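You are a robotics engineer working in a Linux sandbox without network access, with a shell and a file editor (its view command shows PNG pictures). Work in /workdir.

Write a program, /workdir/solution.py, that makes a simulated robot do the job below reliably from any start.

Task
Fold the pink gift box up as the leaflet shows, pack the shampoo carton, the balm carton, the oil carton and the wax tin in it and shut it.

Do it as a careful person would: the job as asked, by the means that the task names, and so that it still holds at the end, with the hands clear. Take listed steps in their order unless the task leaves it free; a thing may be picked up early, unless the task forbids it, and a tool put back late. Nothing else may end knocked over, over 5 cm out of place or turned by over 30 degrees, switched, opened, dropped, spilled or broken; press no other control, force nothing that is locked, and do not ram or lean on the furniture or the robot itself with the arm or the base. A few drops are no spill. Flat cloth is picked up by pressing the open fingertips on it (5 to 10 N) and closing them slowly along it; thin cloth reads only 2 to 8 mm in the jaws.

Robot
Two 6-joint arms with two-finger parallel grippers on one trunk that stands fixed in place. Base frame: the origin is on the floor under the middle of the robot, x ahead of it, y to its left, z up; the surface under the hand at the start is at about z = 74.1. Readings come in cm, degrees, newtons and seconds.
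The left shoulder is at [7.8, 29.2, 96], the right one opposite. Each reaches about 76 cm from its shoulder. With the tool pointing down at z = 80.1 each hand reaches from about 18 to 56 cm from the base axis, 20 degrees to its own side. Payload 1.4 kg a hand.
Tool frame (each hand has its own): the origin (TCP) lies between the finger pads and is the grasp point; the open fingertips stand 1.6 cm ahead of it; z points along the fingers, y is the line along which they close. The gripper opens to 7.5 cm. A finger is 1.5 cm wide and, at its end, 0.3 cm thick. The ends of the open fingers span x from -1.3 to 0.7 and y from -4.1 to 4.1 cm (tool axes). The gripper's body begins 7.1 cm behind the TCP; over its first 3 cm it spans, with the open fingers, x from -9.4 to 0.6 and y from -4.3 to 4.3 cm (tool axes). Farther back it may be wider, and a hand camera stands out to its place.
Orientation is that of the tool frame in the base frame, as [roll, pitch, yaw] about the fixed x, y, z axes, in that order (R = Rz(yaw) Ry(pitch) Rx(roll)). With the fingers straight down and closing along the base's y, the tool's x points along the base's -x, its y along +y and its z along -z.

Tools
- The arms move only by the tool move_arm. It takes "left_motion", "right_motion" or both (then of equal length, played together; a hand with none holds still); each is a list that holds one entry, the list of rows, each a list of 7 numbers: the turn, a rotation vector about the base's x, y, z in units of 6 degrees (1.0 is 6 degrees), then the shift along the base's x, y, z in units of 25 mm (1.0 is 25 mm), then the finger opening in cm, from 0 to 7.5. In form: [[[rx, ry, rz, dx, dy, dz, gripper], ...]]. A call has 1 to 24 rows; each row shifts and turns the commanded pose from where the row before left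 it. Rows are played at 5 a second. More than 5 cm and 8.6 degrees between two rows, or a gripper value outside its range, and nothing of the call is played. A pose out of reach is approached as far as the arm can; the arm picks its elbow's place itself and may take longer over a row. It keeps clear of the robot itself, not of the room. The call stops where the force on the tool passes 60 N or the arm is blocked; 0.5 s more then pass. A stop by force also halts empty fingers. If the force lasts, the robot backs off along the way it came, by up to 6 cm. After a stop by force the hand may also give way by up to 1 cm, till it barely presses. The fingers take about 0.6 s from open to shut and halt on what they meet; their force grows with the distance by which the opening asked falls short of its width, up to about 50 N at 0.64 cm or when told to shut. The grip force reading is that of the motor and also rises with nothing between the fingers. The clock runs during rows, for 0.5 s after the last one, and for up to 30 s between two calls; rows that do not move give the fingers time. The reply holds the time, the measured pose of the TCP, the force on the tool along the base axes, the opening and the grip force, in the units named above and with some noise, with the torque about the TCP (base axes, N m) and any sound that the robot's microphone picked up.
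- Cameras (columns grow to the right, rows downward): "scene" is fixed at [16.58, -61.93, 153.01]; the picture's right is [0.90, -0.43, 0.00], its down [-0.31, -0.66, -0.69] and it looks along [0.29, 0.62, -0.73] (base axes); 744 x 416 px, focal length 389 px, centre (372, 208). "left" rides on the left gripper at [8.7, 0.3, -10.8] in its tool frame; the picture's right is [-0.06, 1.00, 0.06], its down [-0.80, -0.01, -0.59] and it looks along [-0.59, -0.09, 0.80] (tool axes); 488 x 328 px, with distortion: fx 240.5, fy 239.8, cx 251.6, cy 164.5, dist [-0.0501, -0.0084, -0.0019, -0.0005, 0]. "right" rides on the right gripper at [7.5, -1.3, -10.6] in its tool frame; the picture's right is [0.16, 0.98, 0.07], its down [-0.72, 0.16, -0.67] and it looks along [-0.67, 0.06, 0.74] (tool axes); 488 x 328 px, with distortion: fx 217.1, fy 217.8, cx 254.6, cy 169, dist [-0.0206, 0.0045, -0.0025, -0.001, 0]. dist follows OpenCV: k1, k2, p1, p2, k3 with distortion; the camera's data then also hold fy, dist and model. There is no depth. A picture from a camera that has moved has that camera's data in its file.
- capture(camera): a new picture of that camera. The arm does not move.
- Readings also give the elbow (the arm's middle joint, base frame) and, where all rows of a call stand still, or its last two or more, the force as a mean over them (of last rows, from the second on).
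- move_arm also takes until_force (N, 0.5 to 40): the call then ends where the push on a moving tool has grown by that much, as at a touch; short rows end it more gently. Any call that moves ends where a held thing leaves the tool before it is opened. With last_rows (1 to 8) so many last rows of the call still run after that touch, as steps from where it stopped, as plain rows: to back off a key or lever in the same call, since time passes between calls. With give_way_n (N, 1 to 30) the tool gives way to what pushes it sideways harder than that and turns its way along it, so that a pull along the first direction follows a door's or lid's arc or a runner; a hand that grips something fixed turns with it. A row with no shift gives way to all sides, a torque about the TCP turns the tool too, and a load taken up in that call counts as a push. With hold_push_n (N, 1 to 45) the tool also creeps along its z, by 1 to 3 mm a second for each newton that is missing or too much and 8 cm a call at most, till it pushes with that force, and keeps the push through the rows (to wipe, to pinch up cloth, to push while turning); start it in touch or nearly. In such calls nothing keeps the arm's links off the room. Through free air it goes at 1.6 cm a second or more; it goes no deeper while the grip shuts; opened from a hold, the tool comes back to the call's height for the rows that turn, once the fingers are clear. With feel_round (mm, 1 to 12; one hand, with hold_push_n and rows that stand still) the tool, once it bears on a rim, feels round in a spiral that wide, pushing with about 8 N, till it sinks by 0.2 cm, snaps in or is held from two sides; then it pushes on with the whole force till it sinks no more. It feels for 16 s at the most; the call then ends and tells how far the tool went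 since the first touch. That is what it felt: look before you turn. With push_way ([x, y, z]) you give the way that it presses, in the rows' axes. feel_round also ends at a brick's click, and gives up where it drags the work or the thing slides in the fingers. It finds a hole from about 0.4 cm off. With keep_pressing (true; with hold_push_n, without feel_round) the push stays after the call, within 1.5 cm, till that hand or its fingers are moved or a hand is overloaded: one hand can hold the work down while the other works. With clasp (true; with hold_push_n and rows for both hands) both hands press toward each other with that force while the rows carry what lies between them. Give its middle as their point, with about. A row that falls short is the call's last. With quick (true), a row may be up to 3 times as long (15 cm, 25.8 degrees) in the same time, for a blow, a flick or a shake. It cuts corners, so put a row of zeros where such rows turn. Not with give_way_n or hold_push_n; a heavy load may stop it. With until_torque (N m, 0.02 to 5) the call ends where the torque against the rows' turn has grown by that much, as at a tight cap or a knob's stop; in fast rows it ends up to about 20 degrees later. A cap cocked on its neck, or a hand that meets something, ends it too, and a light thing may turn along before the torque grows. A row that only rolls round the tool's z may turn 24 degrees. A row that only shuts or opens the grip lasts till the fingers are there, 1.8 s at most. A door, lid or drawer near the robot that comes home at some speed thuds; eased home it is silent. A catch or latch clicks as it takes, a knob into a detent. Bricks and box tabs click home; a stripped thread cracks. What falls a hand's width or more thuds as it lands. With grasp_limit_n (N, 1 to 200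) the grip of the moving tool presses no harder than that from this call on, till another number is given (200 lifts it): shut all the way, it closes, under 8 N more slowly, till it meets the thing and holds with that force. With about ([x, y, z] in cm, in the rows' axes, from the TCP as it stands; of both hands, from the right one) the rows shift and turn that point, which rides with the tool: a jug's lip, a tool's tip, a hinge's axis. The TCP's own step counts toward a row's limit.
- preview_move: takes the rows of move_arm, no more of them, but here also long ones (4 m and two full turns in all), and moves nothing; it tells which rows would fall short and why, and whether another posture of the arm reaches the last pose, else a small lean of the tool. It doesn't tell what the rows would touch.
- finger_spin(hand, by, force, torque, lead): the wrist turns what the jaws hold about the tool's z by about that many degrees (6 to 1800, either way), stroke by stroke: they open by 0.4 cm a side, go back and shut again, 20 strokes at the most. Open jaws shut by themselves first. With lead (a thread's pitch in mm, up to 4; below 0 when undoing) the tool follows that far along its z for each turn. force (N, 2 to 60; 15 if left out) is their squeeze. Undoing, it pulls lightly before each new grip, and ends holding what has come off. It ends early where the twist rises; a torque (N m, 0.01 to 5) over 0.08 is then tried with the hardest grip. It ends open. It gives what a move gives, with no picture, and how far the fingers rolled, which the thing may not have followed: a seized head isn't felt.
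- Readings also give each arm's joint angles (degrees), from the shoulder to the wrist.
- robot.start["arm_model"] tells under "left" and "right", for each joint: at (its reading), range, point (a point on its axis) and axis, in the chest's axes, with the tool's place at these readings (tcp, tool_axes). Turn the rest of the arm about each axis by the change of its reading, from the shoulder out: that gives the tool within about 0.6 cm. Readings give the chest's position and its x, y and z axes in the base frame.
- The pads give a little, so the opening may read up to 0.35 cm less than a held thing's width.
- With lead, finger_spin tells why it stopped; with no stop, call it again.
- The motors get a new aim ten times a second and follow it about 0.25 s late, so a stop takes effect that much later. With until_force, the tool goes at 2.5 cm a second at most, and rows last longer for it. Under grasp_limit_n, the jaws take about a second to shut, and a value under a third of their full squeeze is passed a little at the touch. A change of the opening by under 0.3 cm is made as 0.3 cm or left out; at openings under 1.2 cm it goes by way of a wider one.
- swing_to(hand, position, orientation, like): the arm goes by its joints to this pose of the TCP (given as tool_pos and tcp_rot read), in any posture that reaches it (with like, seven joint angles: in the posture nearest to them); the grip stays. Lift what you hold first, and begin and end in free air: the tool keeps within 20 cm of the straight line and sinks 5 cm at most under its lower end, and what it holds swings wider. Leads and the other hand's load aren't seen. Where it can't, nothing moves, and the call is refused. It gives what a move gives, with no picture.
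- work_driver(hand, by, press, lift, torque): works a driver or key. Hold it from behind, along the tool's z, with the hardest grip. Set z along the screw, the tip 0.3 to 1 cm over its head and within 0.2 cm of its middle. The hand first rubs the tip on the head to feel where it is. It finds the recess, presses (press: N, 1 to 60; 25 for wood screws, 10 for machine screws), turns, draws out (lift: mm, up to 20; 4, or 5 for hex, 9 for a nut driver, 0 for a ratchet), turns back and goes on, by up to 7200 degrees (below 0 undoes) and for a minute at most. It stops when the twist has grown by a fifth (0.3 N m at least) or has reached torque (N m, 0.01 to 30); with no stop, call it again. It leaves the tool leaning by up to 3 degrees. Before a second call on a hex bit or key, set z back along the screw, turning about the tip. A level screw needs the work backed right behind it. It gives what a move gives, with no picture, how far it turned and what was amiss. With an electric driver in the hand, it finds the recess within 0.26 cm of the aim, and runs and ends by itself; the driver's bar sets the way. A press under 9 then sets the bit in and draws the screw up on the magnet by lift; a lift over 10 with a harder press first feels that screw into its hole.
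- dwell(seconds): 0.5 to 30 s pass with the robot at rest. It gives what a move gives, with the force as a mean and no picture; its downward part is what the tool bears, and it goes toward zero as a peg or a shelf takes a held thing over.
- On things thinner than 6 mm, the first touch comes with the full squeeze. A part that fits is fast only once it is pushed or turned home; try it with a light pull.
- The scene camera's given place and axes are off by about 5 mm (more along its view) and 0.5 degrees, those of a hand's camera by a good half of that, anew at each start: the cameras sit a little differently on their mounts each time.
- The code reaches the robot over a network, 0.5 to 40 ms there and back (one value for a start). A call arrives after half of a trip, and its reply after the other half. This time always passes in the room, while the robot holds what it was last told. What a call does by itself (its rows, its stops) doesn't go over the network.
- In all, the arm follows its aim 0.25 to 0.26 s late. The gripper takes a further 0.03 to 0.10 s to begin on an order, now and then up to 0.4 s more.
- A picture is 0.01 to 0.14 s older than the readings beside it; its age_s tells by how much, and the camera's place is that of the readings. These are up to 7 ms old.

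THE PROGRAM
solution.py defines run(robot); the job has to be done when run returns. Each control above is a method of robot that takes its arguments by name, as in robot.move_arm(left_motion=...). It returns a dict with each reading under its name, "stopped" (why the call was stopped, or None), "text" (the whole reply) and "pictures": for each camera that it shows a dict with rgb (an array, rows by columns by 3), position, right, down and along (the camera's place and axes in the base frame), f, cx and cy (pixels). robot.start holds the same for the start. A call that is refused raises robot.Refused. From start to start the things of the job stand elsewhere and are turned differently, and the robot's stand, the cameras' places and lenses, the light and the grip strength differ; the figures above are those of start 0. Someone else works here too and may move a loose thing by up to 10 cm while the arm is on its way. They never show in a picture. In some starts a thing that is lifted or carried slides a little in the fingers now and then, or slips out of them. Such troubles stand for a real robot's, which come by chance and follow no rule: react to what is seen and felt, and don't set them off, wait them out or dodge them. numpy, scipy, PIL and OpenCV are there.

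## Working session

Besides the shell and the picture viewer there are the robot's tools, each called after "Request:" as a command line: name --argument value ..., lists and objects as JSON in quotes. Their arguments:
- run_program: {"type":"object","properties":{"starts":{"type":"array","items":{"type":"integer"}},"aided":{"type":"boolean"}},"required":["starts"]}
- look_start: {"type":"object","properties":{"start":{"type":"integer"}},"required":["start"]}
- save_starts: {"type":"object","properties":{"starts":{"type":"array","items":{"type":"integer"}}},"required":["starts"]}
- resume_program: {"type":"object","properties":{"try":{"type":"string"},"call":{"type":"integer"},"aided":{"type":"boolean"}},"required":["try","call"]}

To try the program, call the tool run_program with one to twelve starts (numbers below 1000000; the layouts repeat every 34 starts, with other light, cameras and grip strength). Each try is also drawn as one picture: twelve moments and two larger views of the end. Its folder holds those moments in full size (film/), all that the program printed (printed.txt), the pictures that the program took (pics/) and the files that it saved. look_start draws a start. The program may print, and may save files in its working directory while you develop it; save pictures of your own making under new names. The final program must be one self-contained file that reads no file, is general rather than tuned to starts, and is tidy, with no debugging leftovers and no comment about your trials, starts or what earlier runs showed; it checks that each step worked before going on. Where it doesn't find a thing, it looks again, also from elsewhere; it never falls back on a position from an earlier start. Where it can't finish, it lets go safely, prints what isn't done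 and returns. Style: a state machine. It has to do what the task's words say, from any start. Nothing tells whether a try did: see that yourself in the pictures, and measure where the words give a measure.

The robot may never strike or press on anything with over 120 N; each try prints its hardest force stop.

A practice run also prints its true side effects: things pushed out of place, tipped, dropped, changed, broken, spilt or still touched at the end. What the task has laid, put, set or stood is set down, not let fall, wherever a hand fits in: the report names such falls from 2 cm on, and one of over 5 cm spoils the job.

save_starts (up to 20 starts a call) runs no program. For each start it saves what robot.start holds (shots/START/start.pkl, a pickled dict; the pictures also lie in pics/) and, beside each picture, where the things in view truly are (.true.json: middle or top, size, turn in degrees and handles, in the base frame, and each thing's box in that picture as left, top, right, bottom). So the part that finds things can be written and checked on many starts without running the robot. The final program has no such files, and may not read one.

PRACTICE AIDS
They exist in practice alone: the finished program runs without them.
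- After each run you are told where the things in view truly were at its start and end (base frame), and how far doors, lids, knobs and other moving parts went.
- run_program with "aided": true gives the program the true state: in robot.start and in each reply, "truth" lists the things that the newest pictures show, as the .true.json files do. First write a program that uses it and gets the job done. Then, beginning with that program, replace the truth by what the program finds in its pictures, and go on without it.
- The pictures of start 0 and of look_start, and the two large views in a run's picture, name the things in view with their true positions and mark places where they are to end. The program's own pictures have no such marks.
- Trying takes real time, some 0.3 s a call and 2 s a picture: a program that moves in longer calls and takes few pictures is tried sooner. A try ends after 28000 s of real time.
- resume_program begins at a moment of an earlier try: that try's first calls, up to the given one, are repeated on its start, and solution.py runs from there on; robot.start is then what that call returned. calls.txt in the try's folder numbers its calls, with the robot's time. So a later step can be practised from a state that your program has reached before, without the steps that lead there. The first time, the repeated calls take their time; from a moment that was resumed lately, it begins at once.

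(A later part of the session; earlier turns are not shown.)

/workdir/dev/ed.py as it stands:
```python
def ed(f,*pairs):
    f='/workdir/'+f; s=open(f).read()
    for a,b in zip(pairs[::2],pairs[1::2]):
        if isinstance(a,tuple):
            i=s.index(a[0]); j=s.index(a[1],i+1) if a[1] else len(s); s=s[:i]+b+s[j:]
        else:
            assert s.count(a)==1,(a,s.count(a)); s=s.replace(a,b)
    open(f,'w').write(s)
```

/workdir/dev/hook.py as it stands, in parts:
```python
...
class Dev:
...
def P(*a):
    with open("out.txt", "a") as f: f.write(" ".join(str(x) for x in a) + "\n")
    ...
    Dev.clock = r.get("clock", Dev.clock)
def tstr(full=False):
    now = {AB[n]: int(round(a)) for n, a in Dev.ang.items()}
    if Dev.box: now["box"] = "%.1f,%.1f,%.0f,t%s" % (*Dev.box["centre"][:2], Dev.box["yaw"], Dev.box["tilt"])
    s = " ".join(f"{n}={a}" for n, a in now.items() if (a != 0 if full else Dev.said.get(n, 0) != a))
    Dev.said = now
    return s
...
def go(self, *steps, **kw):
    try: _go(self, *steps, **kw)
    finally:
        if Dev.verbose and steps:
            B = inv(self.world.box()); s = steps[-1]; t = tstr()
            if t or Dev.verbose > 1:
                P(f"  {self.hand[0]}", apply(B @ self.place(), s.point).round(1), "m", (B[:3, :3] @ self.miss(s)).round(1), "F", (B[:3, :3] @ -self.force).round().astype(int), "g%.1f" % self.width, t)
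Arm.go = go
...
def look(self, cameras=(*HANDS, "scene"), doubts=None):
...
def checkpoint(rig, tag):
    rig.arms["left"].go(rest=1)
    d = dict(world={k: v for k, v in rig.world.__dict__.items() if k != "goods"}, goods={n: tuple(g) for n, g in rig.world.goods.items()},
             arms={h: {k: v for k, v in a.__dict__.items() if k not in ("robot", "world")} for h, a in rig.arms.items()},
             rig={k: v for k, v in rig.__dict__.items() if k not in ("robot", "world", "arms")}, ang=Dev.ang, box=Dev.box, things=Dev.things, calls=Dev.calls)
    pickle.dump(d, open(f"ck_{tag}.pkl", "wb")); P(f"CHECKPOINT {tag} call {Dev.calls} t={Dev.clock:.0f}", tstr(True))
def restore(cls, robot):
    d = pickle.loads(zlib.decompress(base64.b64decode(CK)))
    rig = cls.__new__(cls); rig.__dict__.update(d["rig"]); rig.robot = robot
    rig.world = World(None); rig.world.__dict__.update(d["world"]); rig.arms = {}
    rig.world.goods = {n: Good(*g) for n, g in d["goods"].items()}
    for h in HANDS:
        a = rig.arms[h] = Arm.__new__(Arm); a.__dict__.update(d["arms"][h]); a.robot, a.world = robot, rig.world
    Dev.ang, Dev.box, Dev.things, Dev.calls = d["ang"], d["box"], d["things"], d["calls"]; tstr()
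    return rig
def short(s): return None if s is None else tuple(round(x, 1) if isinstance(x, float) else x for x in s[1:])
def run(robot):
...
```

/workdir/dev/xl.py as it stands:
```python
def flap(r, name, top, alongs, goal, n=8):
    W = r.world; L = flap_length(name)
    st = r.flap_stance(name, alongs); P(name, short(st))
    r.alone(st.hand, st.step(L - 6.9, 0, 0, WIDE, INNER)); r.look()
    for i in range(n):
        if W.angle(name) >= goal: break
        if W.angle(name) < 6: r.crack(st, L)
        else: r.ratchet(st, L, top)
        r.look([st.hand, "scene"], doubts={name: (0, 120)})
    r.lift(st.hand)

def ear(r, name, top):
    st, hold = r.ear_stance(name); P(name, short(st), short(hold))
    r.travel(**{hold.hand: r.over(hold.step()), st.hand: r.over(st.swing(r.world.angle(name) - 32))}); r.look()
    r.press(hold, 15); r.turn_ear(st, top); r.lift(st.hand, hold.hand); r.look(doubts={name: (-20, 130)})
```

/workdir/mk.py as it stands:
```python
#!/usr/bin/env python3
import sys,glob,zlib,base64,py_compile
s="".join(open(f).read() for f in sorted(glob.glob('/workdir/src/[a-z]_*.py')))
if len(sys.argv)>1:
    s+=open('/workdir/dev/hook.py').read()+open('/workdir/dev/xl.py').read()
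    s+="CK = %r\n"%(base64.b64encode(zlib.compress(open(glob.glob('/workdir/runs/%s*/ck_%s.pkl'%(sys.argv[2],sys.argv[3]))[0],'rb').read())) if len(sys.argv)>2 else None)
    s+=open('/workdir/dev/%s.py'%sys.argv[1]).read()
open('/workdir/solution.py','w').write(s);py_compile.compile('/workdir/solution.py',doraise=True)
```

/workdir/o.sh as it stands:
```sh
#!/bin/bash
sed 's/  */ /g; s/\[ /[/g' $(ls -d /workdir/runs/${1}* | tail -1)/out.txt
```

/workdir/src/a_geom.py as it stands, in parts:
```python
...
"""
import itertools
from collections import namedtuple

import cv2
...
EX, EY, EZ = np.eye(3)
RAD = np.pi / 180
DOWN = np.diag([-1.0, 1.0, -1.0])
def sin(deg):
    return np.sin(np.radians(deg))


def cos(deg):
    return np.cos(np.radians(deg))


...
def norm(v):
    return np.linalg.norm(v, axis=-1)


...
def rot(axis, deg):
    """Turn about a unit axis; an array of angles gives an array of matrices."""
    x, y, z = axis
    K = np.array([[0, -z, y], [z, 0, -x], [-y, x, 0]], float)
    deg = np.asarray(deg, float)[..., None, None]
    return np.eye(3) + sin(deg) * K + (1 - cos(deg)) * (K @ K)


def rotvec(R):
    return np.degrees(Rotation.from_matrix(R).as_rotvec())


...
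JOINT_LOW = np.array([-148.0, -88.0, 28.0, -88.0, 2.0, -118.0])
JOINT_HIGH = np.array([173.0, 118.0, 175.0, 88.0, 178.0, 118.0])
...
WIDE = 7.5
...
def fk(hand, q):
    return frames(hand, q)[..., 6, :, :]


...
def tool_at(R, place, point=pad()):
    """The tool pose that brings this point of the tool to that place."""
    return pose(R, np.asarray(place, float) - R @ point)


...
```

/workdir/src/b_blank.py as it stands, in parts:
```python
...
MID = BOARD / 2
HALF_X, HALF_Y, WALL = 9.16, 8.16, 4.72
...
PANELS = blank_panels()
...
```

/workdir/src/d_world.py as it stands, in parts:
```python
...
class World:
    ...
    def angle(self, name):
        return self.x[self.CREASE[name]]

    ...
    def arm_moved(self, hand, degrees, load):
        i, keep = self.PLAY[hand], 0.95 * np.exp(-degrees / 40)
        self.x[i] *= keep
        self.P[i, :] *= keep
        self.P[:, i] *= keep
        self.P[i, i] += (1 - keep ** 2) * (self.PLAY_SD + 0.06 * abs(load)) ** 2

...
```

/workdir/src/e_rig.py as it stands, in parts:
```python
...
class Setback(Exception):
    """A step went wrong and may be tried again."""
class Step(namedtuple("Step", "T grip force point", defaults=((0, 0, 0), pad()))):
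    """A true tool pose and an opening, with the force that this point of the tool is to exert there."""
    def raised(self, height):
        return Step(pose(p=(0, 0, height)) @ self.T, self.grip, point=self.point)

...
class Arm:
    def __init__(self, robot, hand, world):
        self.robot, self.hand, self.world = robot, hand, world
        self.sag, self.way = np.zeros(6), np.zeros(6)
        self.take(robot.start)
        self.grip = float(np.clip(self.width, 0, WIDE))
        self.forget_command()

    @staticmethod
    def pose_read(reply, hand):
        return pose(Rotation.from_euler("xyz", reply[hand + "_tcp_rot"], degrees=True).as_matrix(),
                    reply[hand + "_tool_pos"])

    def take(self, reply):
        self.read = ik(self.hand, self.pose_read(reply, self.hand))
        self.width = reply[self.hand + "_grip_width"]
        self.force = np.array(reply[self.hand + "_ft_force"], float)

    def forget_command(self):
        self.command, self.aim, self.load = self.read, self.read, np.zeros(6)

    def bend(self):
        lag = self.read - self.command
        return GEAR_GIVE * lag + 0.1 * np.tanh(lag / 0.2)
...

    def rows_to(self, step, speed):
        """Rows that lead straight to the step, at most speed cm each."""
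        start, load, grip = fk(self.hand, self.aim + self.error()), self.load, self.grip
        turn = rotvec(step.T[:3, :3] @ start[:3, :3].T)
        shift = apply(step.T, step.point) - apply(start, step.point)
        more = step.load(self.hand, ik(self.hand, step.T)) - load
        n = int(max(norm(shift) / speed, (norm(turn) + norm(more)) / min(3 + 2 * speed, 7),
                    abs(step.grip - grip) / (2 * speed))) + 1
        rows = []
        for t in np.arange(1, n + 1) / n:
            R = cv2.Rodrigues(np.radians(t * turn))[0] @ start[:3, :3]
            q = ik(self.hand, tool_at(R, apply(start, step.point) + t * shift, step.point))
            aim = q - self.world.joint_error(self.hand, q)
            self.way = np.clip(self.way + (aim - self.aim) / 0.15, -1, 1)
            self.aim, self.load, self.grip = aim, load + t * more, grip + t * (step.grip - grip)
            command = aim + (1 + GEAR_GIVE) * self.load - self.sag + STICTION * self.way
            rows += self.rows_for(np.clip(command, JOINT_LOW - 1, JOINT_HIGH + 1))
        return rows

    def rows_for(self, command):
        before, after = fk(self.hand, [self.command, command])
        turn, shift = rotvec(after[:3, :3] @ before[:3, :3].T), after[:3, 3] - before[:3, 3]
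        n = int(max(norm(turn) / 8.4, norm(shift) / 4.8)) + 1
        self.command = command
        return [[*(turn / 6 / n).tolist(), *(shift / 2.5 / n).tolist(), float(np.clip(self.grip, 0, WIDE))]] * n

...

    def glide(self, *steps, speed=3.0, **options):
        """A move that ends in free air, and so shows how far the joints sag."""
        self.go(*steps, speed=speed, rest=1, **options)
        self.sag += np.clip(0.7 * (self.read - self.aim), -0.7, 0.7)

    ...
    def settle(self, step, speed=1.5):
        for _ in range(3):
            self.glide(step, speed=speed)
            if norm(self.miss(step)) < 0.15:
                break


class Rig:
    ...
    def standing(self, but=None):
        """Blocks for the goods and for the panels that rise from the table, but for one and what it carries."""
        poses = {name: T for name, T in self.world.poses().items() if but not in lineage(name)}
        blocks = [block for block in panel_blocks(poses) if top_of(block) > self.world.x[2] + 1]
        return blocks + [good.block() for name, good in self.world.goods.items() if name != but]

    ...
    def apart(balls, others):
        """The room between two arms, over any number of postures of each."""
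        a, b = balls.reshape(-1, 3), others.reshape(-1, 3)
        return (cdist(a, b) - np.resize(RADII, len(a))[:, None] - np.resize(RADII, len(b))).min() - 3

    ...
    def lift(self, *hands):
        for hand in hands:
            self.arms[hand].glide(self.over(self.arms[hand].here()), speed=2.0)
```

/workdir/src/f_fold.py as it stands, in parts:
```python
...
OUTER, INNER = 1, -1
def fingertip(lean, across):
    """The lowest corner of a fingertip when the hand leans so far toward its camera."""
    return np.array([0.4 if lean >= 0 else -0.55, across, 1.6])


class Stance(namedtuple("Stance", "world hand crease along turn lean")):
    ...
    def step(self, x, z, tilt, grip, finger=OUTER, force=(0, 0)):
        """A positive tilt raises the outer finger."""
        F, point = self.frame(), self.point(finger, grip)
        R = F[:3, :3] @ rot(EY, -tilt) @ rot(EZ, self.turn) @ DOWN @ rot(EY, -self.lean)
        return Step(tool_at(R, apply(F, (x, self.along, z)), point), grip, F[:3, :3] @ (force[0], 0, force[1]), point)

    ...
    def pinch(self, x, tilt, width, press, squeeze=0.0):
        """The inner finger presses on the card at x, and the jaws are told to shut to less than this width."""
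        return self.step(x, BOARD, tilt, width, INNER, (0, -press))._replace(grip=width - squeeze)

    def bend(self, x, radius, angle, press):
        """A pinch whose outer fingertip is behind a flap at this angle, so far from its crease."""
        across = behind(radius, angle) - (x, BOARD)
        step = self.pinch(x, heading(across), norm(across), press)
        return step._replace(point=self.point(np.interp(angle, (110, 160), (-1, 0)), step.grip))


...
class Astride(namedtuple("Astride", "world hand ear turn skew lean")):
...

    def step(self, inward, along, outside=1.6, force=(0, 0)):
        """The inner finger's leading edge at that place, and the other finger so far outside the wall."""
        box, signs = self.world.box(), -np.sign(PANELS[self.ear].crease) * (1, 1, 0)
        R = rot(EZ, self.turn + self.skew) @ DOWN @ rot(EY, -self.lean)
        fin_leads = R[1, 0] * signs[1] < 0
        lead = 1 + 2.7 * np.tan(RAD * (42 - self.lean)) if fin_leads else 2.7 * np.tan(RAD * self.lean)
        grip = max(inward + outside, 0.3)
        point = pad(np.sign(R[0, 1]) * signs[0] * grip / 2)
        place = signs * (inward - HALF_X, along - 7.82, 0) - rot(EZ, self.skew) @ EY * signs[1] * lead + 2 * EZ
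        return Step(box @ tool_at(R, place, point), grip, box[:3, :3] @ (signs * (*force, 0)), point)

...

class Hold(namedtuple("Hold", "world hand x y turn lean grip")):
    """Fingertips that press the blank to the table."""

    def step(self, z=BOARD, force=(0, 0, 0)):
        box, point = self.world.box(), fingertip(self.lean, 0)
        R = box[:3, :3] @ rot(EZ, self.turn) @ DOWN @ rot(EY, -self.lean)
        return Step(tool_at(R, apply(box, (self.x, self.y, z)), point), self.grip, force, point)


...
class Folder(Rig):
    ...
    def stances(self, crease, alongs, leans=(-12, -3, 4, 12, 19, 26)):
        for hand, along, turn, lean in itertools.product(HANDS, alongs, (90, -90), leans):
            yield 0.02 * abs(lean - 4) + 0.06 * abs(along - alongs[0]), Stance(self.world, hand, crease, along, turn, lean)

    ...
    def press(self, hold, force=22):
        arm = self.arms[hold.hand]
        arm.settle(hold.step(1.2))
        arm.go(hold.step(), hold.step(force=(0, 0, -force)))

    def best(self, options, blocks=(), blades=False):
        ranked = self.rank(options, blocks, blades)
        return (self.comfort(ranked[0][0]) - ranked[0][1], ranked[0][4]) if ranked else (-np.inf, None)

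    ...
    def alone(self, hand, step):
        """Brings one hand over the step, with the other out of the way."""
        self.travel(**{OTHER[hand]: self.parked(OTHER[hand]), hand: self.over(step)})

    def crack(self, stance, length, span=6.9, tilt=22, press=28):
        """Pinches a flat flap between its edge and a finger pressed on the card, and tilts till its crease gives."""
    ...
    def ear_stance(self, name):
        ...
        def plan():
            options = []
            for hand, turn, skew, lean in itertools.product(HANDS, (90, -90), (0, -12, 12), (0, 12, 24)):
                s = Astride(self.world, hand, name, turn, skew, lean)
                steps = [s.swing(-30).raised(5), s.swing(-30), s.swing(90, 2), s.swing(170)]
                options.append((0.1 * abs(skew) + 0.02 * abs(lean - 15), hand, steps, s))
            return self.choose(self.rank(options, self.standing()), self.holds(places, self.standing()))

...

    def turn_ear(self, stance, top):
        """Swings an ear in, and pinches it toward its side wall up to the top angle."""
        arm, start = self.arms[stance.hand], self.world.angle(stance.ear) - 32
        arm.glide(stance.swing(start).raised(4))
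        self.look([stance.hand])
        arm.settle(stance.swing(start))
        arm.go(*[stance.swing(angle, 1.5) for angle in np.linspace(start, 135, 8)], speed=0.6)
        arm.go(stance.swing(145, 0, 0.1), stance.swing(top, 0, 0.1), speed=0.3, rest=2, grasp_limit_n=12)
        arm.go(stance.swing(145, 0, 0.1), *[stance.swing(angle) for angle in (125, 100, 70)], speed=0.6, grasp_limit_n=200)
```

Request:
resume_program --try "027_start14" --call 181 --aided true

```text
start 14: the program ran to its end; ended at 415 s after 153 calls; force stops 0; side effects: none; picture: runs/028_start14/film.png
truly, at the start (base frame, cm): pink gift box middle [39.6, -3.4, 74.2], turned -9.0 degrees; shampoo carton middle [37.3, -35.5, 75.2], turned -90.0 degrees; pink gift box inside top [39.6, -3.3, 74.4], turned -9.0 degrees; balm carton middle [54.0, 34.3, 75.1], turned 18.0 degrees; oil carton middle [52.1, -31.5, 75.1], turned -6.0 degrees; wax tin middle [44.3, 46.0, 75.2], turned -179.0 degrees; pink gift box left lid wing middle [32.6, 18.8, 74.2], turned to 0.0 degrees (shut 90.0, open 0.0); pink gift box lid middle [42.9, 16.8, 74.2], turned to 0.0 degrees (shut 90.0, open 0.0); pink gift box left back ear middle [29.9, 8.8, 74.2], turned to 0.0 degrees (shut 90.0, open 0.0); pink gift box lid flap middle [44.4, 26.3, 74.2], turned to 0.0 degrees (shut 90.0, open 0.0); pink gift box back wall middle [41.3, 7.0, 74.2], turned to -0.0 degrees (shut 90.0, open 0.0); pink gift box left front ear middle [26.5, -12.2, 74.2], turned to -0.0 degrees (shut 90.0, open 0.0); pink gift box wall top middle [37.5, -16.5, 74.2], turned to -0.0 degrees (shut 90.0, open 0.0); pink gift box right lid wing middle [53.3, 15.5, 74.2], turned to 0.0 degrees (shut 90.0, open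 0.0); pink gift box front wall middle [37.9, -13.8, 74.2], turned to -0.0 degrees (shut 90.0, open 0.0); pink gift box inner wall middle [37.0, -19.1, 74.2], turned to 0.0 degrees (shut 90.0, open 0.0)
truly, at the end (base frame, cm): pink gift box middle [39.1, -3.3, 74.2], turned -10.0 degrees; shampoo carton middle [37.3, -35.5, 75.2], turned -90.0 degrees; pink gift box inside top [39.1, -3.2, 74.4], turned -10.0 degrees; balm carton middle [54.0, 34.3, 75.1], turned 18.0 degrees; oil carton middle [52.1, -31.5, 75.1], turned -6.0 degrees; wax tin middle [44.3, 46.0, 75.2], turned -179.0 degrees; pink gift box right back ear middle [47.1, 3.8, 76.7], turned to 77.3 degrees (shut 90.0, open 0.0); pink gift box inner wall middle [36.5, -19.0, 74.2], turned to 0.2 degrees (shut 90.0, open 0.0); pink gift box wall top middle [36.9, -16.4, 74.2], turned to -0.2 degrees (shut 90.0, open 0.0); pink gift box front wall middle [37.4, -13.7, 74.2], turned to 0.0 degrees (shut 90.0, open 0.0); pink gift box back wall middle [40.9, 7.0, 74.2], turned to 0.0 degrees (shut 90.0, open 0.0); pink gift box left front ear middle [28.5, -12.4, 76.6], turned to 3.9 degrees (shut 90.0, open 0.0); pink gift box right front ear middle [46.2, -15.4, 76.6], turned to 3.5 degrees (shut 90.0, open 0.0); pink gift box right lid wing middle [53.0, 15.5, 74.2], turned to 0.2 degrees (shut 90.0, open 0.0); pink gift box right side middle [48.2, -4.9, 76.6], turned to 88.2 degrees (shut 90.0, open 0.0); pink gift box lid middle [42.6, 16.9, 74.2], turned to 0.0 degrees (shut 90.0, open 0.0)
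truly, parts that move: pink gift box left lid wing turns from 90 (shut) to 0 (open) degrees: 0 at the start, 0 to 0.1 on the way, 0.1 at the end; pink gift box lid turns from 90 (shut) to 0 (open) degrees: 0 at the start, 0 to 4.6 on the way, 0 at the end; pink gift box left back ear turns from 90 (shut) to 0 (open) degrees: 0 at the start, -72.5 to 25.5 on the way, 4.7 at the end; pink gift box lid flap turns from 90 (shut) to 0 (open) degrees: 0 at the start, 0 to 0 on the way, 0 at the end; pink gift box back wall turns from 90 (shut) to 0 (open) degrees: -0 at the start, -5.6 to 1.6 on the way, 0 at the end; pink gift box left front ear turns from 90 (shut) to 0 (open) degrees: -0 at the start, -72.5 to 26.6 on the way, 3.9 at the end; pink gift box wall top turns from 90 (shut) to 0 (open) degrees: -0 at the start, -0.2 to 2.4 on the way, -0.2 at the end; pink gift box right lid wing turns from 90 (shut) to 0 (open) degrees: 0 at the start, 0 to 0.3 on the way, 0.2 at the end
```

```bash
cd /workdir; ./o.sh | cut -c1-150
```

```text
side+ ('right', 'side+', 0, 90, 12)
 look#0 c185 lrs sup 0.95 [-0.8 -1.1 0.5 -1.3] be+:-10/-13 fe+:-8/-13
 r [5.4 0.2 0.8] m [0.4 0.2 0.2] F [3 -1 -23] g2.9 be+=-33 s+=149 fe+=-32
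 r [3.6 0.2 0.1] m [-0. 0.2 -0.2] F [-1 -2 -20] g5.8 be+=-15 s+=104 fe+=-15
 r [3.8 0.2 0.1] m [0.2 0.2 -0.2] F [1 0 -22] g7.4 s+=86
 look#1 c195 rs sup 0.95 [-0.7 -1.1 0.4 -1.2] be+:-11/-15 s+:88/86 fe+:-8/-15
 r [5.2 0.1 0.9] m [0.2 0.1 0.2] F [2 -1 -22] g2.9 be+=-38 s+=151 fe+=-37
 r [3.4 0.2 0.1] m [-0.2 0.2 -0.1] F [0 -1 -20] g5.8 be+=-23 s+=108 fe+=-23
 r [3.5 0.2 0.1] m [-0.1 0.2 -0.1] F [0 -1 -22] g7.4 s+=88
 look#2 c205 rs sup 0.92 [-0.8 -1.1 0.4 -1.2] be+:-11/-23 s+:90/88 fe+:-15/-23
side- ('right', 'side-', -3, -90, -3)
 r [-4.6 3.1 0.2] m [-0. 0.1 -0.1] F [-1 0 -24] g6.3 s-=72
 r [-4.4 3. 0.1] m [0.1 0. -0.2] F [1 0 -26] g4.7 s-=98
 r [-4.2 2.9 0.6] m [0.4 -0.1 0.3] F [3 1 -24] g4.6 s-=108
 r [-6.6 2.9 1.1] m [-0.8 -0.1 0.5] F [0 -1 -23] g2.4 be-=-17 s-=144
 r [-4.2 2.9 0.5] m [0.4 -0.1 0.2] F [-2 -2 -24] g4.8 be-=-4 s-=105
 r [-5.1 3.1 0.3] m [-0.5 0.1 0. ] F [-1 -2 -23] g7.4 s-=78
 look#4 c222 rs sup 0.96 [-0.8 -1.1 0.4 -1.2] be-:0/-4 fe-:0/-4 s-:75/78
 r [-3.7 3. 1.1] m [-0.1 0. 0. ] F [1 0 -1] g7.5 fe-=-4
 r [-5.7 2.8 1.2] m [-0.7 -0.2 0.5] F [0 2 -24] g2.9 be-=-28 fe-=-28 s-=149
 r [-3. 2.9 0.5] m [0.7 -0.1 0.2] F [-2 -1 -23] g5.8 be-=-13 fe-=-13 s-=104 box=39.2,-3.3,-10,t0
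 r [-3.9 2.9 0.3] m [-0.3 -0.1 0. ] F [-1 -1 -23] g7.4 s-=84
 r [-3.9 3.1 2.5] m [0. 0.1 0. ] F [-2 -3 0] g7.5 box=39.2,-3.4,-10,t0
 look#5 c230 rs sup 0.93 [-0.9 -1.1 0.4 -1.2] be-:0/-13 fe-:0/-13 s-:84/84
 r [-5.5 3.1 1.1] m [-0.5 0.1 0.4] F [-2 0 -21] g3.0 be-=-35 fe-=-34 s-=150 box=39.2,-3.3,-10,t0
 r [-2.9 3.1 0.5] m [0.7 0.1 0.2] F [1 0 -23] g5.8 be-=-18 fe-=-18 s-=105
 r [-3.9 3.2 0.3] m [-0.3 0.2 0. ] F [-1 -2 -23] g7.4 s-=87
 look#6 c240 rs sup 0.95 [-0.8 -1.2 0.4 -1.2] fe-:-13/-18 s-:84/87
 r [-5.3 3. 0.8] m [-0.3 -0. 0.1] F [0 2 -22] g2.8 be-=-72 fe-=-72 s-=160
 r [-2.8 3. 0.5] m [0.8 -0. 0.3] F [-2 -2 -24] g5.8 be-=-35 fe-=-35 s-=106
 r [-3.8 3.1 0.3] m [-0.2 0.1 -0. ] F [-1 -1 -23] g7.4 s-=91
 look#7 c250 rs sup 0.88 [-0.8 -1.2 0.4 -1.2] be-:-15/-35 fe-:-13/-35 s-:89/91
CHECKPOINT s2 call 252 t=306 be-=-35 fe-=-35 s-=91 be+=-23 s+=88 fe+=-23 box=39.2,-3.3,-10,t0
front ear- ('right', 'front ear-', 90, 0, 12) ('left', 0, np.float64(16.0), 0, 3, 6.0)
 r [-12.4 -11.6 2. ] m [-0.3 -0.2 0. ] F [0 0 -1] g0.3 fe-=-22 s-=81
 r [-12.3 -11.7 1.9] m [-0.2 -0.2 -0.1] F [0 0 0] g0.3 fe-=-21
 r [-8.1 -12.2 2.4] m [-1.2 -3.9 0.4] F [2 9 -9] g3.8 back=1 fe-=27 rim=2 front=-5 inner=2 box=39.2,-3.3,-10,t1
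 r [-9.3 -10.6 2.4] m [-1.1 -3.2 0.4] F [3 5 -6] g1.1 back=0 fe-=20 rim=1 front=-2 inner=1 s-=100 box=39.2,-3.3,-10,t0
 r [-8.1 -10.4 2.3] m [-1.8 1.1 0.3] F [3 -3 -2] g4.5 back=2 rim=2 front=-7 s-=111 box=39.2,-3.3,-10,t2
 r [-10. -10. 7.9] m [0.3 0.5 0.5] F [1 0 0] g4.5 back=0 fe-=4 rim=1 front=-1 s-=91 box=39.2,-3.3,-10,t0
 look#10 c273 lrs sup 0.88 [-0.9 -1.2 0.5 -1.3] fe-:1/4
front ear+ ('right', 'front ear+', 90, 0, 12) ('left', 0, np.float64(16.0), 60, 3, 6.0)
 r [11.7 -12. 2.1] m [-0.1 0. 0.1] F [0 0 0] g0.3 front=0 fe+=-19
 r [8.9 -9.5 2.6] m [2. -1.2 0.6] F [0 3 -1] g3.9 s+=104 fe+=5
 r [9.3 -7.4 2.4] m [1.1 0. 0.4] F [0 2 -1] g1.1 s+=101 fe+=4
 r [8.5 -9.5 2.7] m [2.2 2.1 0.7] F [-3 -3 0] g4.5 rim=0 front=-1 s+=114
 r [10.9 -9.3 7.4] m [0.2 0.1 0. ] F [-3 -1 2] g4.5 s+=89
 l [0.3 16.1 7.3] m [0.2 0.1 -0.1] F [0 0 1] g6.0 box=39.1,-3.3,-10,t0
 look#13 c293 lrs sup 0.96 [-0.8 -1.3 0.5 -1.4] fe+:4/4
back ear- ('left', 'back ear-', -90, 0, 12) ('right', 0, np.float64(-16.0), 30, 3, 6.0)
 l [-12.2 11.7 2.1] m [-0.2 0.2 0.1] F [2 0 -1] g0.2 be-=-23 s-=80
 l [-12.1 11.6 2. ] m [-0.1 0.1 -0. ] F [0 -1 -1] g0.3 be-=-22
 l [-8.3 12.2 2.6] m [-1.5 3.9 0.6] F [3 -7 -7] g3.9 lid=3 be-=26 back=-4 front=1 s-=102 box=39.1,-3.3,-10,t1
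 l [-9.3 10.4 2.5] m [-1.1 2.9 0.5] F [0 -5 -4] g1.0 lid=1 be-=19 back=-2 front=0 s-=100 box=39.1,-3.3,-10,t0
 l [-8.3 10.3 2.3] m [-2. -1.3 0.3] F [4 4 -5] g4.5 lid=5 back=-6 rim=1 s-=110 box=39.1,-3.3,-10,t1
 l [-10.1 10.1 7.6] m [0.4 -0.2 0.2] F [0 0 0] g4.5 lid=0 be-=5 back=-1 rim=0 s-=91 box=39.1,-3.3,-10,t0
 look#16 c312 lrs sup 0.90 [-0.8 -1.4 0.5 -1.6] be-:9/5
back ear+ ('left', 'back ear+', -90, 0, 24) ('right', 0, np.float64(-16.0), 300, 3, 6.0)
 look#17 c317 lrs sup 0.90 [-0.8 -1.5 0.5 -1.7] 
 r [-0.2 -16.2 0.1] m [-0.2 -0.2 -0.2] F [0 0 -11] g6.0 back=0 inner=0 s+=88
 look#18 c323 l sup 0.79 [-0.8 -1.5 0.5 -1.7] 
 l [11.9 11.4 2. ] m [0.1 0. -0. ] F [6 -1 -1] g0.2 be+=-21
 l [7.7 7.8 2.7] m [0.9 0.2 0.7] F [-3 1 0] g3.8 be+=119 s+=79
 l [8.5 7.7 2.5] m [0.3 1. 0.5] F [1 -2 -2] g1.0 be+=153 s+=87
 l [6. 11. 1.9] m [-0.3 0.1 -0.1] F [-4 2 2] g4.5 be+=77 s+=88
 look#19 c333 lrs sup 0.89 [-0.8 -1.6 0.5 -1.7] be+:79/77
CHECKPOINT ears call 334 t=415 be-=5 fe-=4 s-=91 be+=77 s+=88 fe+=4 box=39.1,-3.3,-10,t0
END call 334 t=415 be-=5 fe-=4 s-=91 be+=77 s+=88 fe+=4 box=39.1,-3.3,-10,t0
```

```bash
cd /workdir; python3 - <<'E'
exec(open('dev/ed.py').read())
ed('src/f_fold.py',("    def step(self, inward, along, outside","class Hold("),'''    def step(self, finger, inward, along, z, grip, tilt=0, force=(0, 0)):
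        """That finger's leading corner at this place; a tilt lowers the outer finger."""
        box, signs = self.world.box(), -np.sign(PANELS[self.ear].crease) * (1, 1, 0)
        R = rot(EY, -signs[0] * tilt) @ rot(EZ, self.turn + self.skew) @ DOWN @ rot(EY, -self.lean)
        point = fingertip(-self.fin_leads(), -finger * np.sign(R[0, 1]) * signs[0] * grip / 2)
        place = signs * (inward - HALF_X, along - 7.82, 0) + z * EZ
        return Step(box @ tool_at(R, place, point), grip, box[:3, :3] @ (signs * (*force, 0)), point)

    def fin_leads(self):
        return int(self.turn * PANELS[self.ear].crease[1] < 0)

    def poke(self, angle, push=0.0):
        """The outer fingertip low behind the ear, where it does not tip the side wall."""
        inward, along = (4.4 * sin(angle), -4.4 * cos(angle)) if angle > 0 else (6 * sin(angle), -4.4)
        return self.step(OUTER, inward, along, 1.3, np.clip(2.8 - inward, 3.5, WIDE), 18,
                         (push * cos(angle), push * sin(angle)))

    def swing(self, angle, push=0.0, outside=1.6):
        """The inner finger behind the ear's top edge, and the other one so far outside the wall."""
        lead = 2.5 * np.tan(RAD * (42 - self.lean if self.fin_leads() else self.lean))
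        inward, along = 3.5 * sin(angle) - MID * cos(angle), -3.5 * cos(angle) - MID * sin(angle)
        return self.step(INNER, inward, along - lead, 2.2, inward + outside, 0, (push * cos(angle), push * sin(angle)))


''',"steps = [s.swing(-30).raised(5), s.swing(-30), s.swing(90, 2), s.swing(170)]","steps = [s.poke(-35).raised(6), s.poke(-35), s.poke(100, 2), s.swing(30), s.swing(90, 2), s.swing(180)]",
"0.02 * abs(lean - 15)","0.04 * (24 - lean)","(0, 12, 24)):","(12, 24)):",
("    def turn_ear(",None),'''    def poke_ear(self, stance):
        arm, start = self.arms[stance.hand], min(self.world.angle(stance.ear) - 15, -30)
        arm.glide(stance.poke(start).raised(5))
        self.look([stance.hand])
        arm.settle(stance.poke(start))
        arm.go(*[stance.poke(angle, 2) for angle in range(0, 101, 20)], speed=0.6)
        arm.go(*[stance.poke(angle) for angle in (70, 45, 20)])

    def turn_ear(self, stance, top):
        """Swings an ear in, and pinches it toward its side wall up to the top angle."""
        arm, start = self.arms[stance.hand], self.world.angle(stance.ear) - 25
        arm.glide(stance.swing(start).raised(4))
        self.look([stance.hand])
        arm.settle(stance.swing(start))
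        arm.go(*[stance.swing(angle, 2) for angle in np.linspace(start, 140, 7)], speed=0.6)
        arm.go(stance.swing(150, 0, 0.1), stance.swing(top, 0, 0.1), speed=0.3, rest=2, grasp_limit_n=12)
        arm.go(stance.swing(150, 0, 0.1), *[stance.swing(angle) for angle in (125, 100, 70)], speed=0.6, grasp_limit_n=200)
''')
ed('dev/xl.py',"r.press(hold, 15); r.turn_ear(st, top);","r.press(hold, 15)\n    if r.world.angle(name) < 35: r.poke_ear(st); r.lift(st.hand); r.look(doubts={name: (-20, 100)})\n    r.turn_ear(st, top);","st.swing(r.world.angle(name) - 32)","st.poke(-30)")
ed('dev/hook.py','''if (a != 0 if full else Dev.said.get(n, 0) != a))
    Dev.said = now''','''if (a != 0 if full else differs(n, a)))
    Dev.said.update({n: a for n, a in now.items() if full or differs(n, a)})''',"def tstr(full=False):",'''def differs(n, a):
    b = Dev.said.get(n, 0)
    if n != "box": return abs(a - b) >= 2
    return b == 0 or (abs(np.array(a.replace("t", "").split(","), float) - np.array(b.replace("t", "").split(","), float)) > (0.25, 0.25, 1.5, 1.5)).any()
def tstr(full=False):''',"tuple(round(x, 1) if isinstance(x, float)","tuple(round(float(x), 1) if isinstance(x, float)")
E
cat > dev/x1.py <<'E'
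def main(robot):
    r = restore(Folder, robot)
    for n in ("front ear-", "front ear+", "back ear-", "back ear+"): ear(r, n, 178)
    checkpoint(r, "ears")
E
./mk.py x1 028 s2
```

```text
(no output)
```

Request:
resume_program --try "028_start14" --call 252 --aided true

```text
start 14: the program ran to its end; ended at 464 s after 110 calls; force stops 0; side effects: care box roll is still touched; care box left side is still touched; care box left back ear is still touched; picture: runs/029_start14/film.png
truly, at the start (base frame, cm): pink gift box middle [39.6, -3.4, 74.2], turned -9.0 degrees; shampoo carton middle [37.3, -35.5, 75.2], turned -90.0 degrees; pink gift box inside top [39.6, -3.3, 74.4], turned -9.0 degrees; balm carton middle [54.0, 34.3, 75.1], turned 18.0 degrees; oil carton middle [52.1, -31.5, 75.1], turned -6.0 degrees; wax tin middle [44.3, 46.0, 75.2], turned -179.0 degrees; pink gift box left lid wing middle [32.6, 18.8, 74.2], turned to 0.0 degrees (shut 90.0, open 0.0); pink gift box lid middle [42.9, 16.8, 74.2], turned to 0.0 degrees (shut 90.0, open 0.0); pink gift box left back ear middle [29.9, 8.8, 74.2], turned to 0.0 degrees (shut 90.0, open 0.0); pink gift box lid flap middle [44.4, 26.3, 74.2], turned to 0.0 degrees (shut 90.0, open 0.0); pink gift box back wall middle [41.3, 7.0, 74.2], turned to -0.0 degrees (shut 90.0, open 0.0); pink gift box left front ear middle [26.5, -12.2, 74.2], turned to -0.0 degrees (shut 90.0, open 0.0); pink gift box wall top middle [37.5, -16.5, 74.2], turned to -0.0 degrees (shut 90.0, open 0.0); pink gift box right lid wing middle [53.3, 15.5, 74.2], turned to 0.0 degrees (shut 90.0, open 0.0); pink gift box front wall middle [37.9, -13.8, 74.2], turned to -0.0 degrees (shut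 90.0, open 0.0); pink gift box inner wall middle [37.0, -19.1, 74.2], turned to 0.0 degrees (shut 90.0, open 0.0)
truly, at the end (base frame, cm): pink gift box middle [39.3, -3.3, 74.3], turned -9.0 degrees; shampoo carton middle [37.3, -35.5, 75.2], turned -90.0 degrees; pink gift box inside top [39.3, -3.1, 74.4], turned -9.0 degrees; balm carton middle [54.0, 34.3, 75.1], turned 18.0 degrees; oil carton middle [52.1, -31.5, 75.1], turned -6.0 degrees; wax tin middle [44.3, 46.0, 75.2], turned -179.0 degrees; pink gift box left back ear middle [32.3, 3.4, 76.6], turned to 153.3 degrees (shut 90.0, open 0.0); pink gift box inner wall middle [36.7, -18.9, 74.3], turned to 0.1 degrees (shut 90.0, open 0.0); pink gift box wall top middle [37.1, -16.3, 74.2], turned to 0.8 degrees (shut 90.0, open 0.0); pink gift box front wall middle [37.6, -13.7, 74.3], turned to -0.6 degrees (shut 90.0, open 0.0); pink gift box left side middle [30.2, -1.7, 76.6], turned to 88.1 degrees (shut 90.0, open 0.0); pink gift box back wall middle [41.0, 7.1, 74.2], turned to 0.1 degrees (shut 90.0, open 0.0); pink gift box right front ear middle [44.4, -12.2, 76.9], turned to 87.7 degrees (shut 90.0, open 0.0); pink gift box left front ear middle [31.8, -10.0, 76.7], turned to 88.7 degrees (shut 90.0, open 0.0); pink gift box left lid wing middle [32.4, 19.0, 74.2], turned to 0.1 degrees (shut 90.0, open 0.0); pink gift box lid middle [42.7, 17.0, 74.2], turned to -0.0 degrees (shut 90.0, open 0.0)
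truly, parts that move: pink gift box left lid wing turns from 90 (shut) to 0 (open) degrees: 0 at the start, 0 to 0.1 on the way, 0.1 at the end; pink gift box lid turns from 90 (shut) to 0 (open) degrees: 0 at the start, 0 to 0 on the way, -0 at the end; pink gift box left back ear turns from 90 (shut) to 0 (open) degrees: 0 at the start, -72.5 to 153.3 on the way, 153.3 at the end; pink gift box lid flap turns from 90 (shut) to 0 (open) degrees: 0 at the start, 0 to 0 on the way, 0 at the end; pink gift box back wall turns from 90 (shut) to 0 (open) degrees: -0 at the start, -0 to 0.1 on the way, 0.1 at the end; pink gift box left front ear turns from 90 (shut) to 0 (open) degrees: -0 at the start, -72.5 to 172 on the way, 88.7 at the end; pink gift box wall top turns from 90 (shut) to 0 (open) degrees: -0 at the start, -0 to 0.8 on the way, 0.8 at the end; pink gift box right lid wing turns from 90 (shut) to 0 (open) degrees: 0 at the start, 0 to 0.2 on the way, 0.2 at the end
```

```bash
cd /workdir; ./o.sh | cut -c1-150; tail -2 runs/028_start14/calls.txt
```

```text
front ear- ('right', 'front ear-', 90, 0, 24) ('left', 0, 16.0, 0, 3, 6.0)
 r [-5.5 -10.4 1.5] m [-0.7 -3.3 0.2] F [5 15 -20] g3.5 fe-=68
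 r [-7.5 -12.1 1.3] m [0.1 -0.2 0. ] F [-2 -1 1] g3.5 fe-=32
 look#5 c299 lrs sup 0.91 [-0.9 -1.4 0.5 -2.3] fe-:34/32
 r [-6.7 -4.9 2.8] m [0.1 1.2 0.6] F [0 1 -1] g3.9 fe-=139 s-=87
 r [-8.9 -4.8 2.7] m [-0. 0.4 0.5] F [2 2 -3] g0.6 fe-=172 s-=90
 r [-5.9 -9.9 2.3] m [-0. 0. 0.1] F [0 -1 0] g4.9 fe-=89 s-=88
 look#7 c310 lrs sup 0.87 [-0.9 -1.4 0.5 -2.3] fe-:91/89
front ear+ ('right', 'front ear+', 90, 0, 24) ('left', 0, 16.0, 30, 3, 6.0)
 r [5.6 -6.3 1.8] m [0.8 0.7 0.5] F [2 2 -2] g3.5 fe+=142
 r [7.7 -11.7 1.4] m [-0. 0.3 0.1] F [2 0 -1] g3.5 fe+=71
 look#10 c328 lrs sup 0.85 [-0.9 -1.4 0.4 -2.3] fe+:72/71
 r [7.8 -5.6 2.5] m [1. 0.5 0.3] F [2 1 -1] g3.9 s+=78 fe+=147
 r [8.9 -5.6 2.3] m [0. -0.5 0.1] F [-2 1 -1] g0.6 s+=88 fe+=172
 r [5.8 -10. 2. ] m [-0.1 0. -0.2] F [-1 0 1] g4.9 s+=84 fe+=88
 look#12 c339 lrs sup 0.92 [-0.9 -1.4 0.4 -2.3] s+:87/84 fe+:91/88
back ear- ('left', 'back ear-', -90, 0, 24) ('right', 0, -16.0, 0, 3, 6.0)
 l [-4.5 6.4 1.8] m [0.3 -0.7 0.5] F [1 -1 -1] g3.5 be-=127 s-=92
 l [-7.7 11.8 1.3] m [-0. -0.1 -0. ] F [-1 1 1] g3.5 be-=64 s-=89
 look#15 c356 lrs sup 0.86 [-0.8 -1.5 0.4 -2.5] be-:64/64 s+:87/84
 l [-6.6 5.2 2.7] m [0.2 -0.8 0.5] F [-1 0 -1] g4.0 be-=137 s-=86
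 l [-8. 5.2 2.6] m [0.9 0. 0.4] F [0 0 -2] g2.3 be-=146 s-=88
 >> stopped in row 2 (left hand): the held thing left the tool; the commanded pose is now the measured one
 l [-6. 4.9 2.6] m [-0.1 -5. 0.4] F [0 0 0] g1.9 be-=153
^^^^^^^^^^^^
 File "solution.py", line 1194, in main
 for n in ("front ear-", "front ear+", "back ear-", "back ear+"): ear(r, n, 178)
 ~~~^^^^^^^^^^^
 File "solution.py", line 1190, in ear
 r.turn_ear(st, top); r.lift(st.hand, hold.hand); r.look(doubts={name: (-20, 130)})
 ~~~~~~~~~~^^^^^^^^^
 File "solution.py", line 1070, in turn_ear
 arm.go(stance.swing(150, 0, 0.1), *[stance.swing(angle) for angle in (125, 100, 70)], speed=0.6, grasp_limit_n=200)
 ~~~~~~^^^^^^^^^^^^^^^^^^^^^^^^^^^^^^^^^^^^^^^^^^^^^^^^^^^^^^^^^^^^^^^^^^^^^^^^^^^^^^^^^^^^^^^^^^^^^^^^^^^^^^^^^^^^^
 File "solution.py", line 1112, in go
 try: _go(self, *steps, **kw)
 ~~~^^^^^^^^^^^^^^^^^^^^
 File "solution.py", line 673, in go
 raise Setback(f"the {self.hand} arm was stopped")
<run_path>.Setback: the left arm was stopped

END call 362 t=464 be-=153 fe-=89 rim=1 front=-1 s-=88 be+=-23 s+=84 fe+=88 box=39.3,-3.3,-9,t0
333 413.7 s capture
334 414.8 s move_arm
```

```bash
cd /workdir; python3 - <<'E'
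exec(open('dev/ed.py').read())
ed('src/e_rig.py','''    def rows_to(self, step, speed):
        """Rows that lead straight to the step, at most speed cm each."""''','''    def orders_to(self, step, speed):
        """Commanded joints and openings that lead straight to the step, at most speed cm apart."""''',
"        rows = []\n        for t","        orders = []\n        for t",
("            rows += self.rows_for(np.clip","    def glide"),'''            orders.append((np.clip(command, JOINT_LOW - 1, JOINT_HIGH + 1), float(np.clip(self.grip, 0, WIDE))))
        return orders

    def play(self, orders, **options):
        """Plays as many orders as one call takes, and returns those that are left."""
        rows, owners = [], []
        for i, (command, grip) in enumerate(orders):
            before, after = fk(self.hand, [self.command, command])
            turn, shift = rotvec(after[:3, :3] @ before[:3, :3].T), after[:3, 3] - before[:3, 3]
            n = int(max(norm(turn) / 8.4, norm(shift) / 4.8)) + 1
            if len(rows) + n > 24:
                break
            rows += [[*(turn / 6 / n).tolist(), *(shift / 2.5 / n).tolist(), grip]] * n
            owners += [i] * n
            self.command = command
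        reply = self.robot.move_arm(**{self.hand + "_motion": [rows]}, **options)
        self.take(reply)
        if "left the tool" in reply["text"] and not self.carrying:
            self.command = self.read
            return orders[owners[int(re.search(r"in row (\\d+)", reply["text"])[1]) - 1]:]
        if reply["stopped"] or "out of reach" in reply["text"]:
            self.aim, self.load = self.read, np.zeros(6)
            self.command = self.read if reply["stopped"] else self.command
            raise Setback(f"the {self.hand} arm was stopped")
        return orders[owners[-1] + 1:]

    def go(self, *steps, speed=1.0, rest=0, **options):
        read, load = self.read, self.load
        orders = [order for step in steps for order in self.orders_to(step, speed)]
        orders += orders[-1:] * rest
        while orders:
            orders = self.play(orders, **options)
        self.world.arm_moved(self.hand, max(abs(self.read - read) + 8 * abs(self.load - load)), self.load)

''',("        self.forget_command()\n","    @staticmethod"),'''        self.command, self.aim, self.load = self.read, self.read, np.zeros(6)
        self.carrying = False

''',("    def forget_command","    def bend"),"",
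'''        self.force = np.array(reply[self.hand + "_ft_force"], float)''','''        self.squeeze = reply[self.hand + "_gripper_force"]
        self.force = np.array(reply[self.hand + "_ft_force"], float)''')
ed('src/a_geom.py',"import itertools\n","import itertools\nimport re\n")
ed('src/f_fold.py',"(12, 24)):","(16, 26, 36)):","0.04 * (24 - lean)","0.04 * (36 - lean)",
("        arm.go(*[stance.swing(angle, 2) for",None),'''        arm.go(*[stance.swing(angle, 1.5) for angle in np.linspace(start, 110, 5)], stance.swing(130, 1.5, 0.5), speed=0.6)
        arm.go(stance.swing(145, 0, 0.1), stance.swing(top, 0, 0.1), speed=0.3, rest=2, grasp_limit_n=25)
        arm.go(stance.swing(135, 0, 0.1), *[stance.swing(angle) for angle in (110, 90, 70)], speed=0.6, grasp_limit_n=200)
''',"range(0, 101, 20)], speed=0.6)","range(0, 81, 20)], speed=0.6)","(70, 45, 20)","(50, 20)")
ed('dev/hook.py','rig.arms["left"].go(rest=1)','a = rig.arms["left"]; a.play([(a.command, float(np.clip(a.grip, 0, WIDE)))])','"g%.1f" % self.width','"g%.1f/%.0f" % (self.width, self.squeeze)','a.robot, a.world = robot, rig.world','a.robot, a.world, a.carrying = robot, rig.world, False')
E
cat > dev/x1.py <<'E'
def main(robot):
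    r = restore(Folder, robot)
    for n in ("front ear-", "front ear+", "back ear-", "back ear+"): ear(r, n, 178)
    checkpoint(r, "ears")
    st = r.best([(c, s.hand, [s.step(0, 7, 0, WIDE, INNER), s.pinch(0, -6, 5, 28), s.pinch(0, 22, 4.4, 28), s.pinch(-2.5, 22, 7, 28)], s) for c, s in r.stances("inner", (0,))], r.standing(), True)[1]
    P(short(st)); r.alone(st.hand, st.step(0, 0, 0, 5, INNER)); r.look(); checkpoint(r, "front")
    Dev.verbose = 2
    r.crack(st, 4.41, 4.45)
    checkpoint(r, "inner")
E
./mk.py x1 028 s2
```

```text
(no output)
```

Request:
resume_program --try "028_start14" --call 252 --aided true

```text
start 14: the program ran to its end; ended at 622 s after 217 calls; force stops 0; side effects: none; picture: runs/030_start14/film.png
truly, at the start (base frame, cm): pink gift box middle [39.6, -3.4, 74.2], turned -9.0 degrees; shampoo carton middle [37.3, -35.5, 75.2], turned -90.0 degrees; pink gift box inside top [39.6, -3.3, 74.4], turned -9.0 degrees; balm carton middle [54.0, 34.3, 75.1], turned 18.0 degrees; oil carton middle [52.1, -31.5, 75.1], turned -6.0 degrees; wax tin middle [44.3, 46.0, 75.2], turned -179.0 degrees; pink gift box left lid wing middle [32.6, 18.8, 74.2], turned to 0.0 degrees (shut 90.0, open 0.0); pink gift box lid middle [42.9, 16.8, 74.2], turned to 0.0 degrees (shut 90.0, open 0.0); pink gift box left back ear middle [29.9, 8.8, 74.2], turned to 0.0 degrees (shut 90.0, open 0.0); pink gift box lid flap middle [44.4, 26.3, 74.2], turned to 0.0 degrees (shut 90.0, open 0.0); pink gift box back wall middle [41.3, 7.0, 74.2], turned to -0.0 degrees (shut 90.0, open 0.0); pink gift box left front ear middle [26.5, -12.2, 74.2], turned to -0.0 degrees (shut 90.0, open 0.0); pink gift box wall top middle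 [37.5, -16.5, 74.2], turned to -0.0 degrees (shut 90.0, open 0.0); pink gift box right lid wing middle [53.3, 15.5, 74.2], turned to 0.0 degrees (shut 90.0, open 0.0); pink gift box front wall middle [37.9, -13.8, 74.2], turned to -0.0 degrees (shut 90.0, open 0.0); pink gift box inner wall middle [37.0, -19.1, 74.2], turned to 0.0 degrees (shut 90.0, open 0.0)
truly, at the end (base frame, cm): pink gift box middle [37.3, -3.9, 74.2], turned -11.0 degrees; shampoo carton middle [37.3, -35.5, 75.2], turned -90.0 degrees; pink gift box inside top [37.3, -3.7, 74.4], turned -11.0 degrees; balm carton middle [54.0, 34.3, 75.1], turned 18.0 degrees; oil carton middle [52.1, -31.5, 75.1], turned -6.0 degrees; wax tin middle [44.3, 46.0, 75.2], turned -179.0 degrees; pink gift box inner wall middle [34.3, -19.5, 74.2], turned to 0.4 degrees (shut 90.0, open 0.0); pink gift box wall top middle [34.8, -16.9, 74.2], turned to -0.3 degrees (shut 90.0, open 0.0); pink gift box front wall middle [35.3, -14.2, 74.2], turned to -0.0 degrees (shut 90.0, open 0.0); pink gift box left front ear middle [29.6, -10.3, 76.8], turned to 91.9 degrees (shut 90.0, open 0.0); pink gift box right front ear middle [42.1, -12.7, 76.7], turned to 91.8 degrees (shut 90.0, open 0.0); pink gift box left side middle [28.2, -2.1, 76.6], turned to 86.7 degrees (shut 90.0, open 0.0); pink gift box right side middle [46.4, -5.6, 76.6], turned to 87.1 degrees (shut 90.0, open 0.0); pink gift box lid flap middle [43.0, 25.7, 74.2], turned to 0.0 degrees (shut 90.0, open 0.0); pink gift box left back ear middle [32.2, 4.9, 76.7], turned to 92.4 degrees (shut 90.0, open 0.0); pink gift box right back ear middle [45.3, 2.4, 76.7], turned to 92.8 degrees (shut 90.0, open 0.0)
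truly, parts that move: pink gift box left lid wing turns from 90 (shut) to 0 (open) degrees: 0 at the start, 0 to 0 on the way, 0 at the end; pink gift box lid turns from 90 (shut) to 0 (open) degrees: 0 at the start, 0 to 0.1 on the way, 0.1 at the end; pink gift box left back ear turns from 90 (shut) to 0 (open) degrees: 0 at the start, -34.8 to 172 on the way, 92.4 at the end; pink gift box lid flap turns from 90 (shut) to 0 (open) degrees: 0 at the start, 0 to 0 on the way, 0 at the end; pink gift box back wall turns from 90 (shut) to 0 (open) degrees: -0 at the start, -0.1 to 0.1 on the way, -0 at the end; pink gift box left front ear turns from 90 (shut) to 0 (open) degrees: -0 at the start, -34.7 to 172 on the way, 91.9 at the end; pink gift box wall top turns from 90 (shut) to 0 (open) degrees: -0 at the start, -0.3 to 0.2 on the way, -0.3 at the end; pink gift box right lid wing turns from 90 (shut) to 0 (open) degrees: 0 at the start, 0 to 0.2 on the way, 0.2 at the end
```

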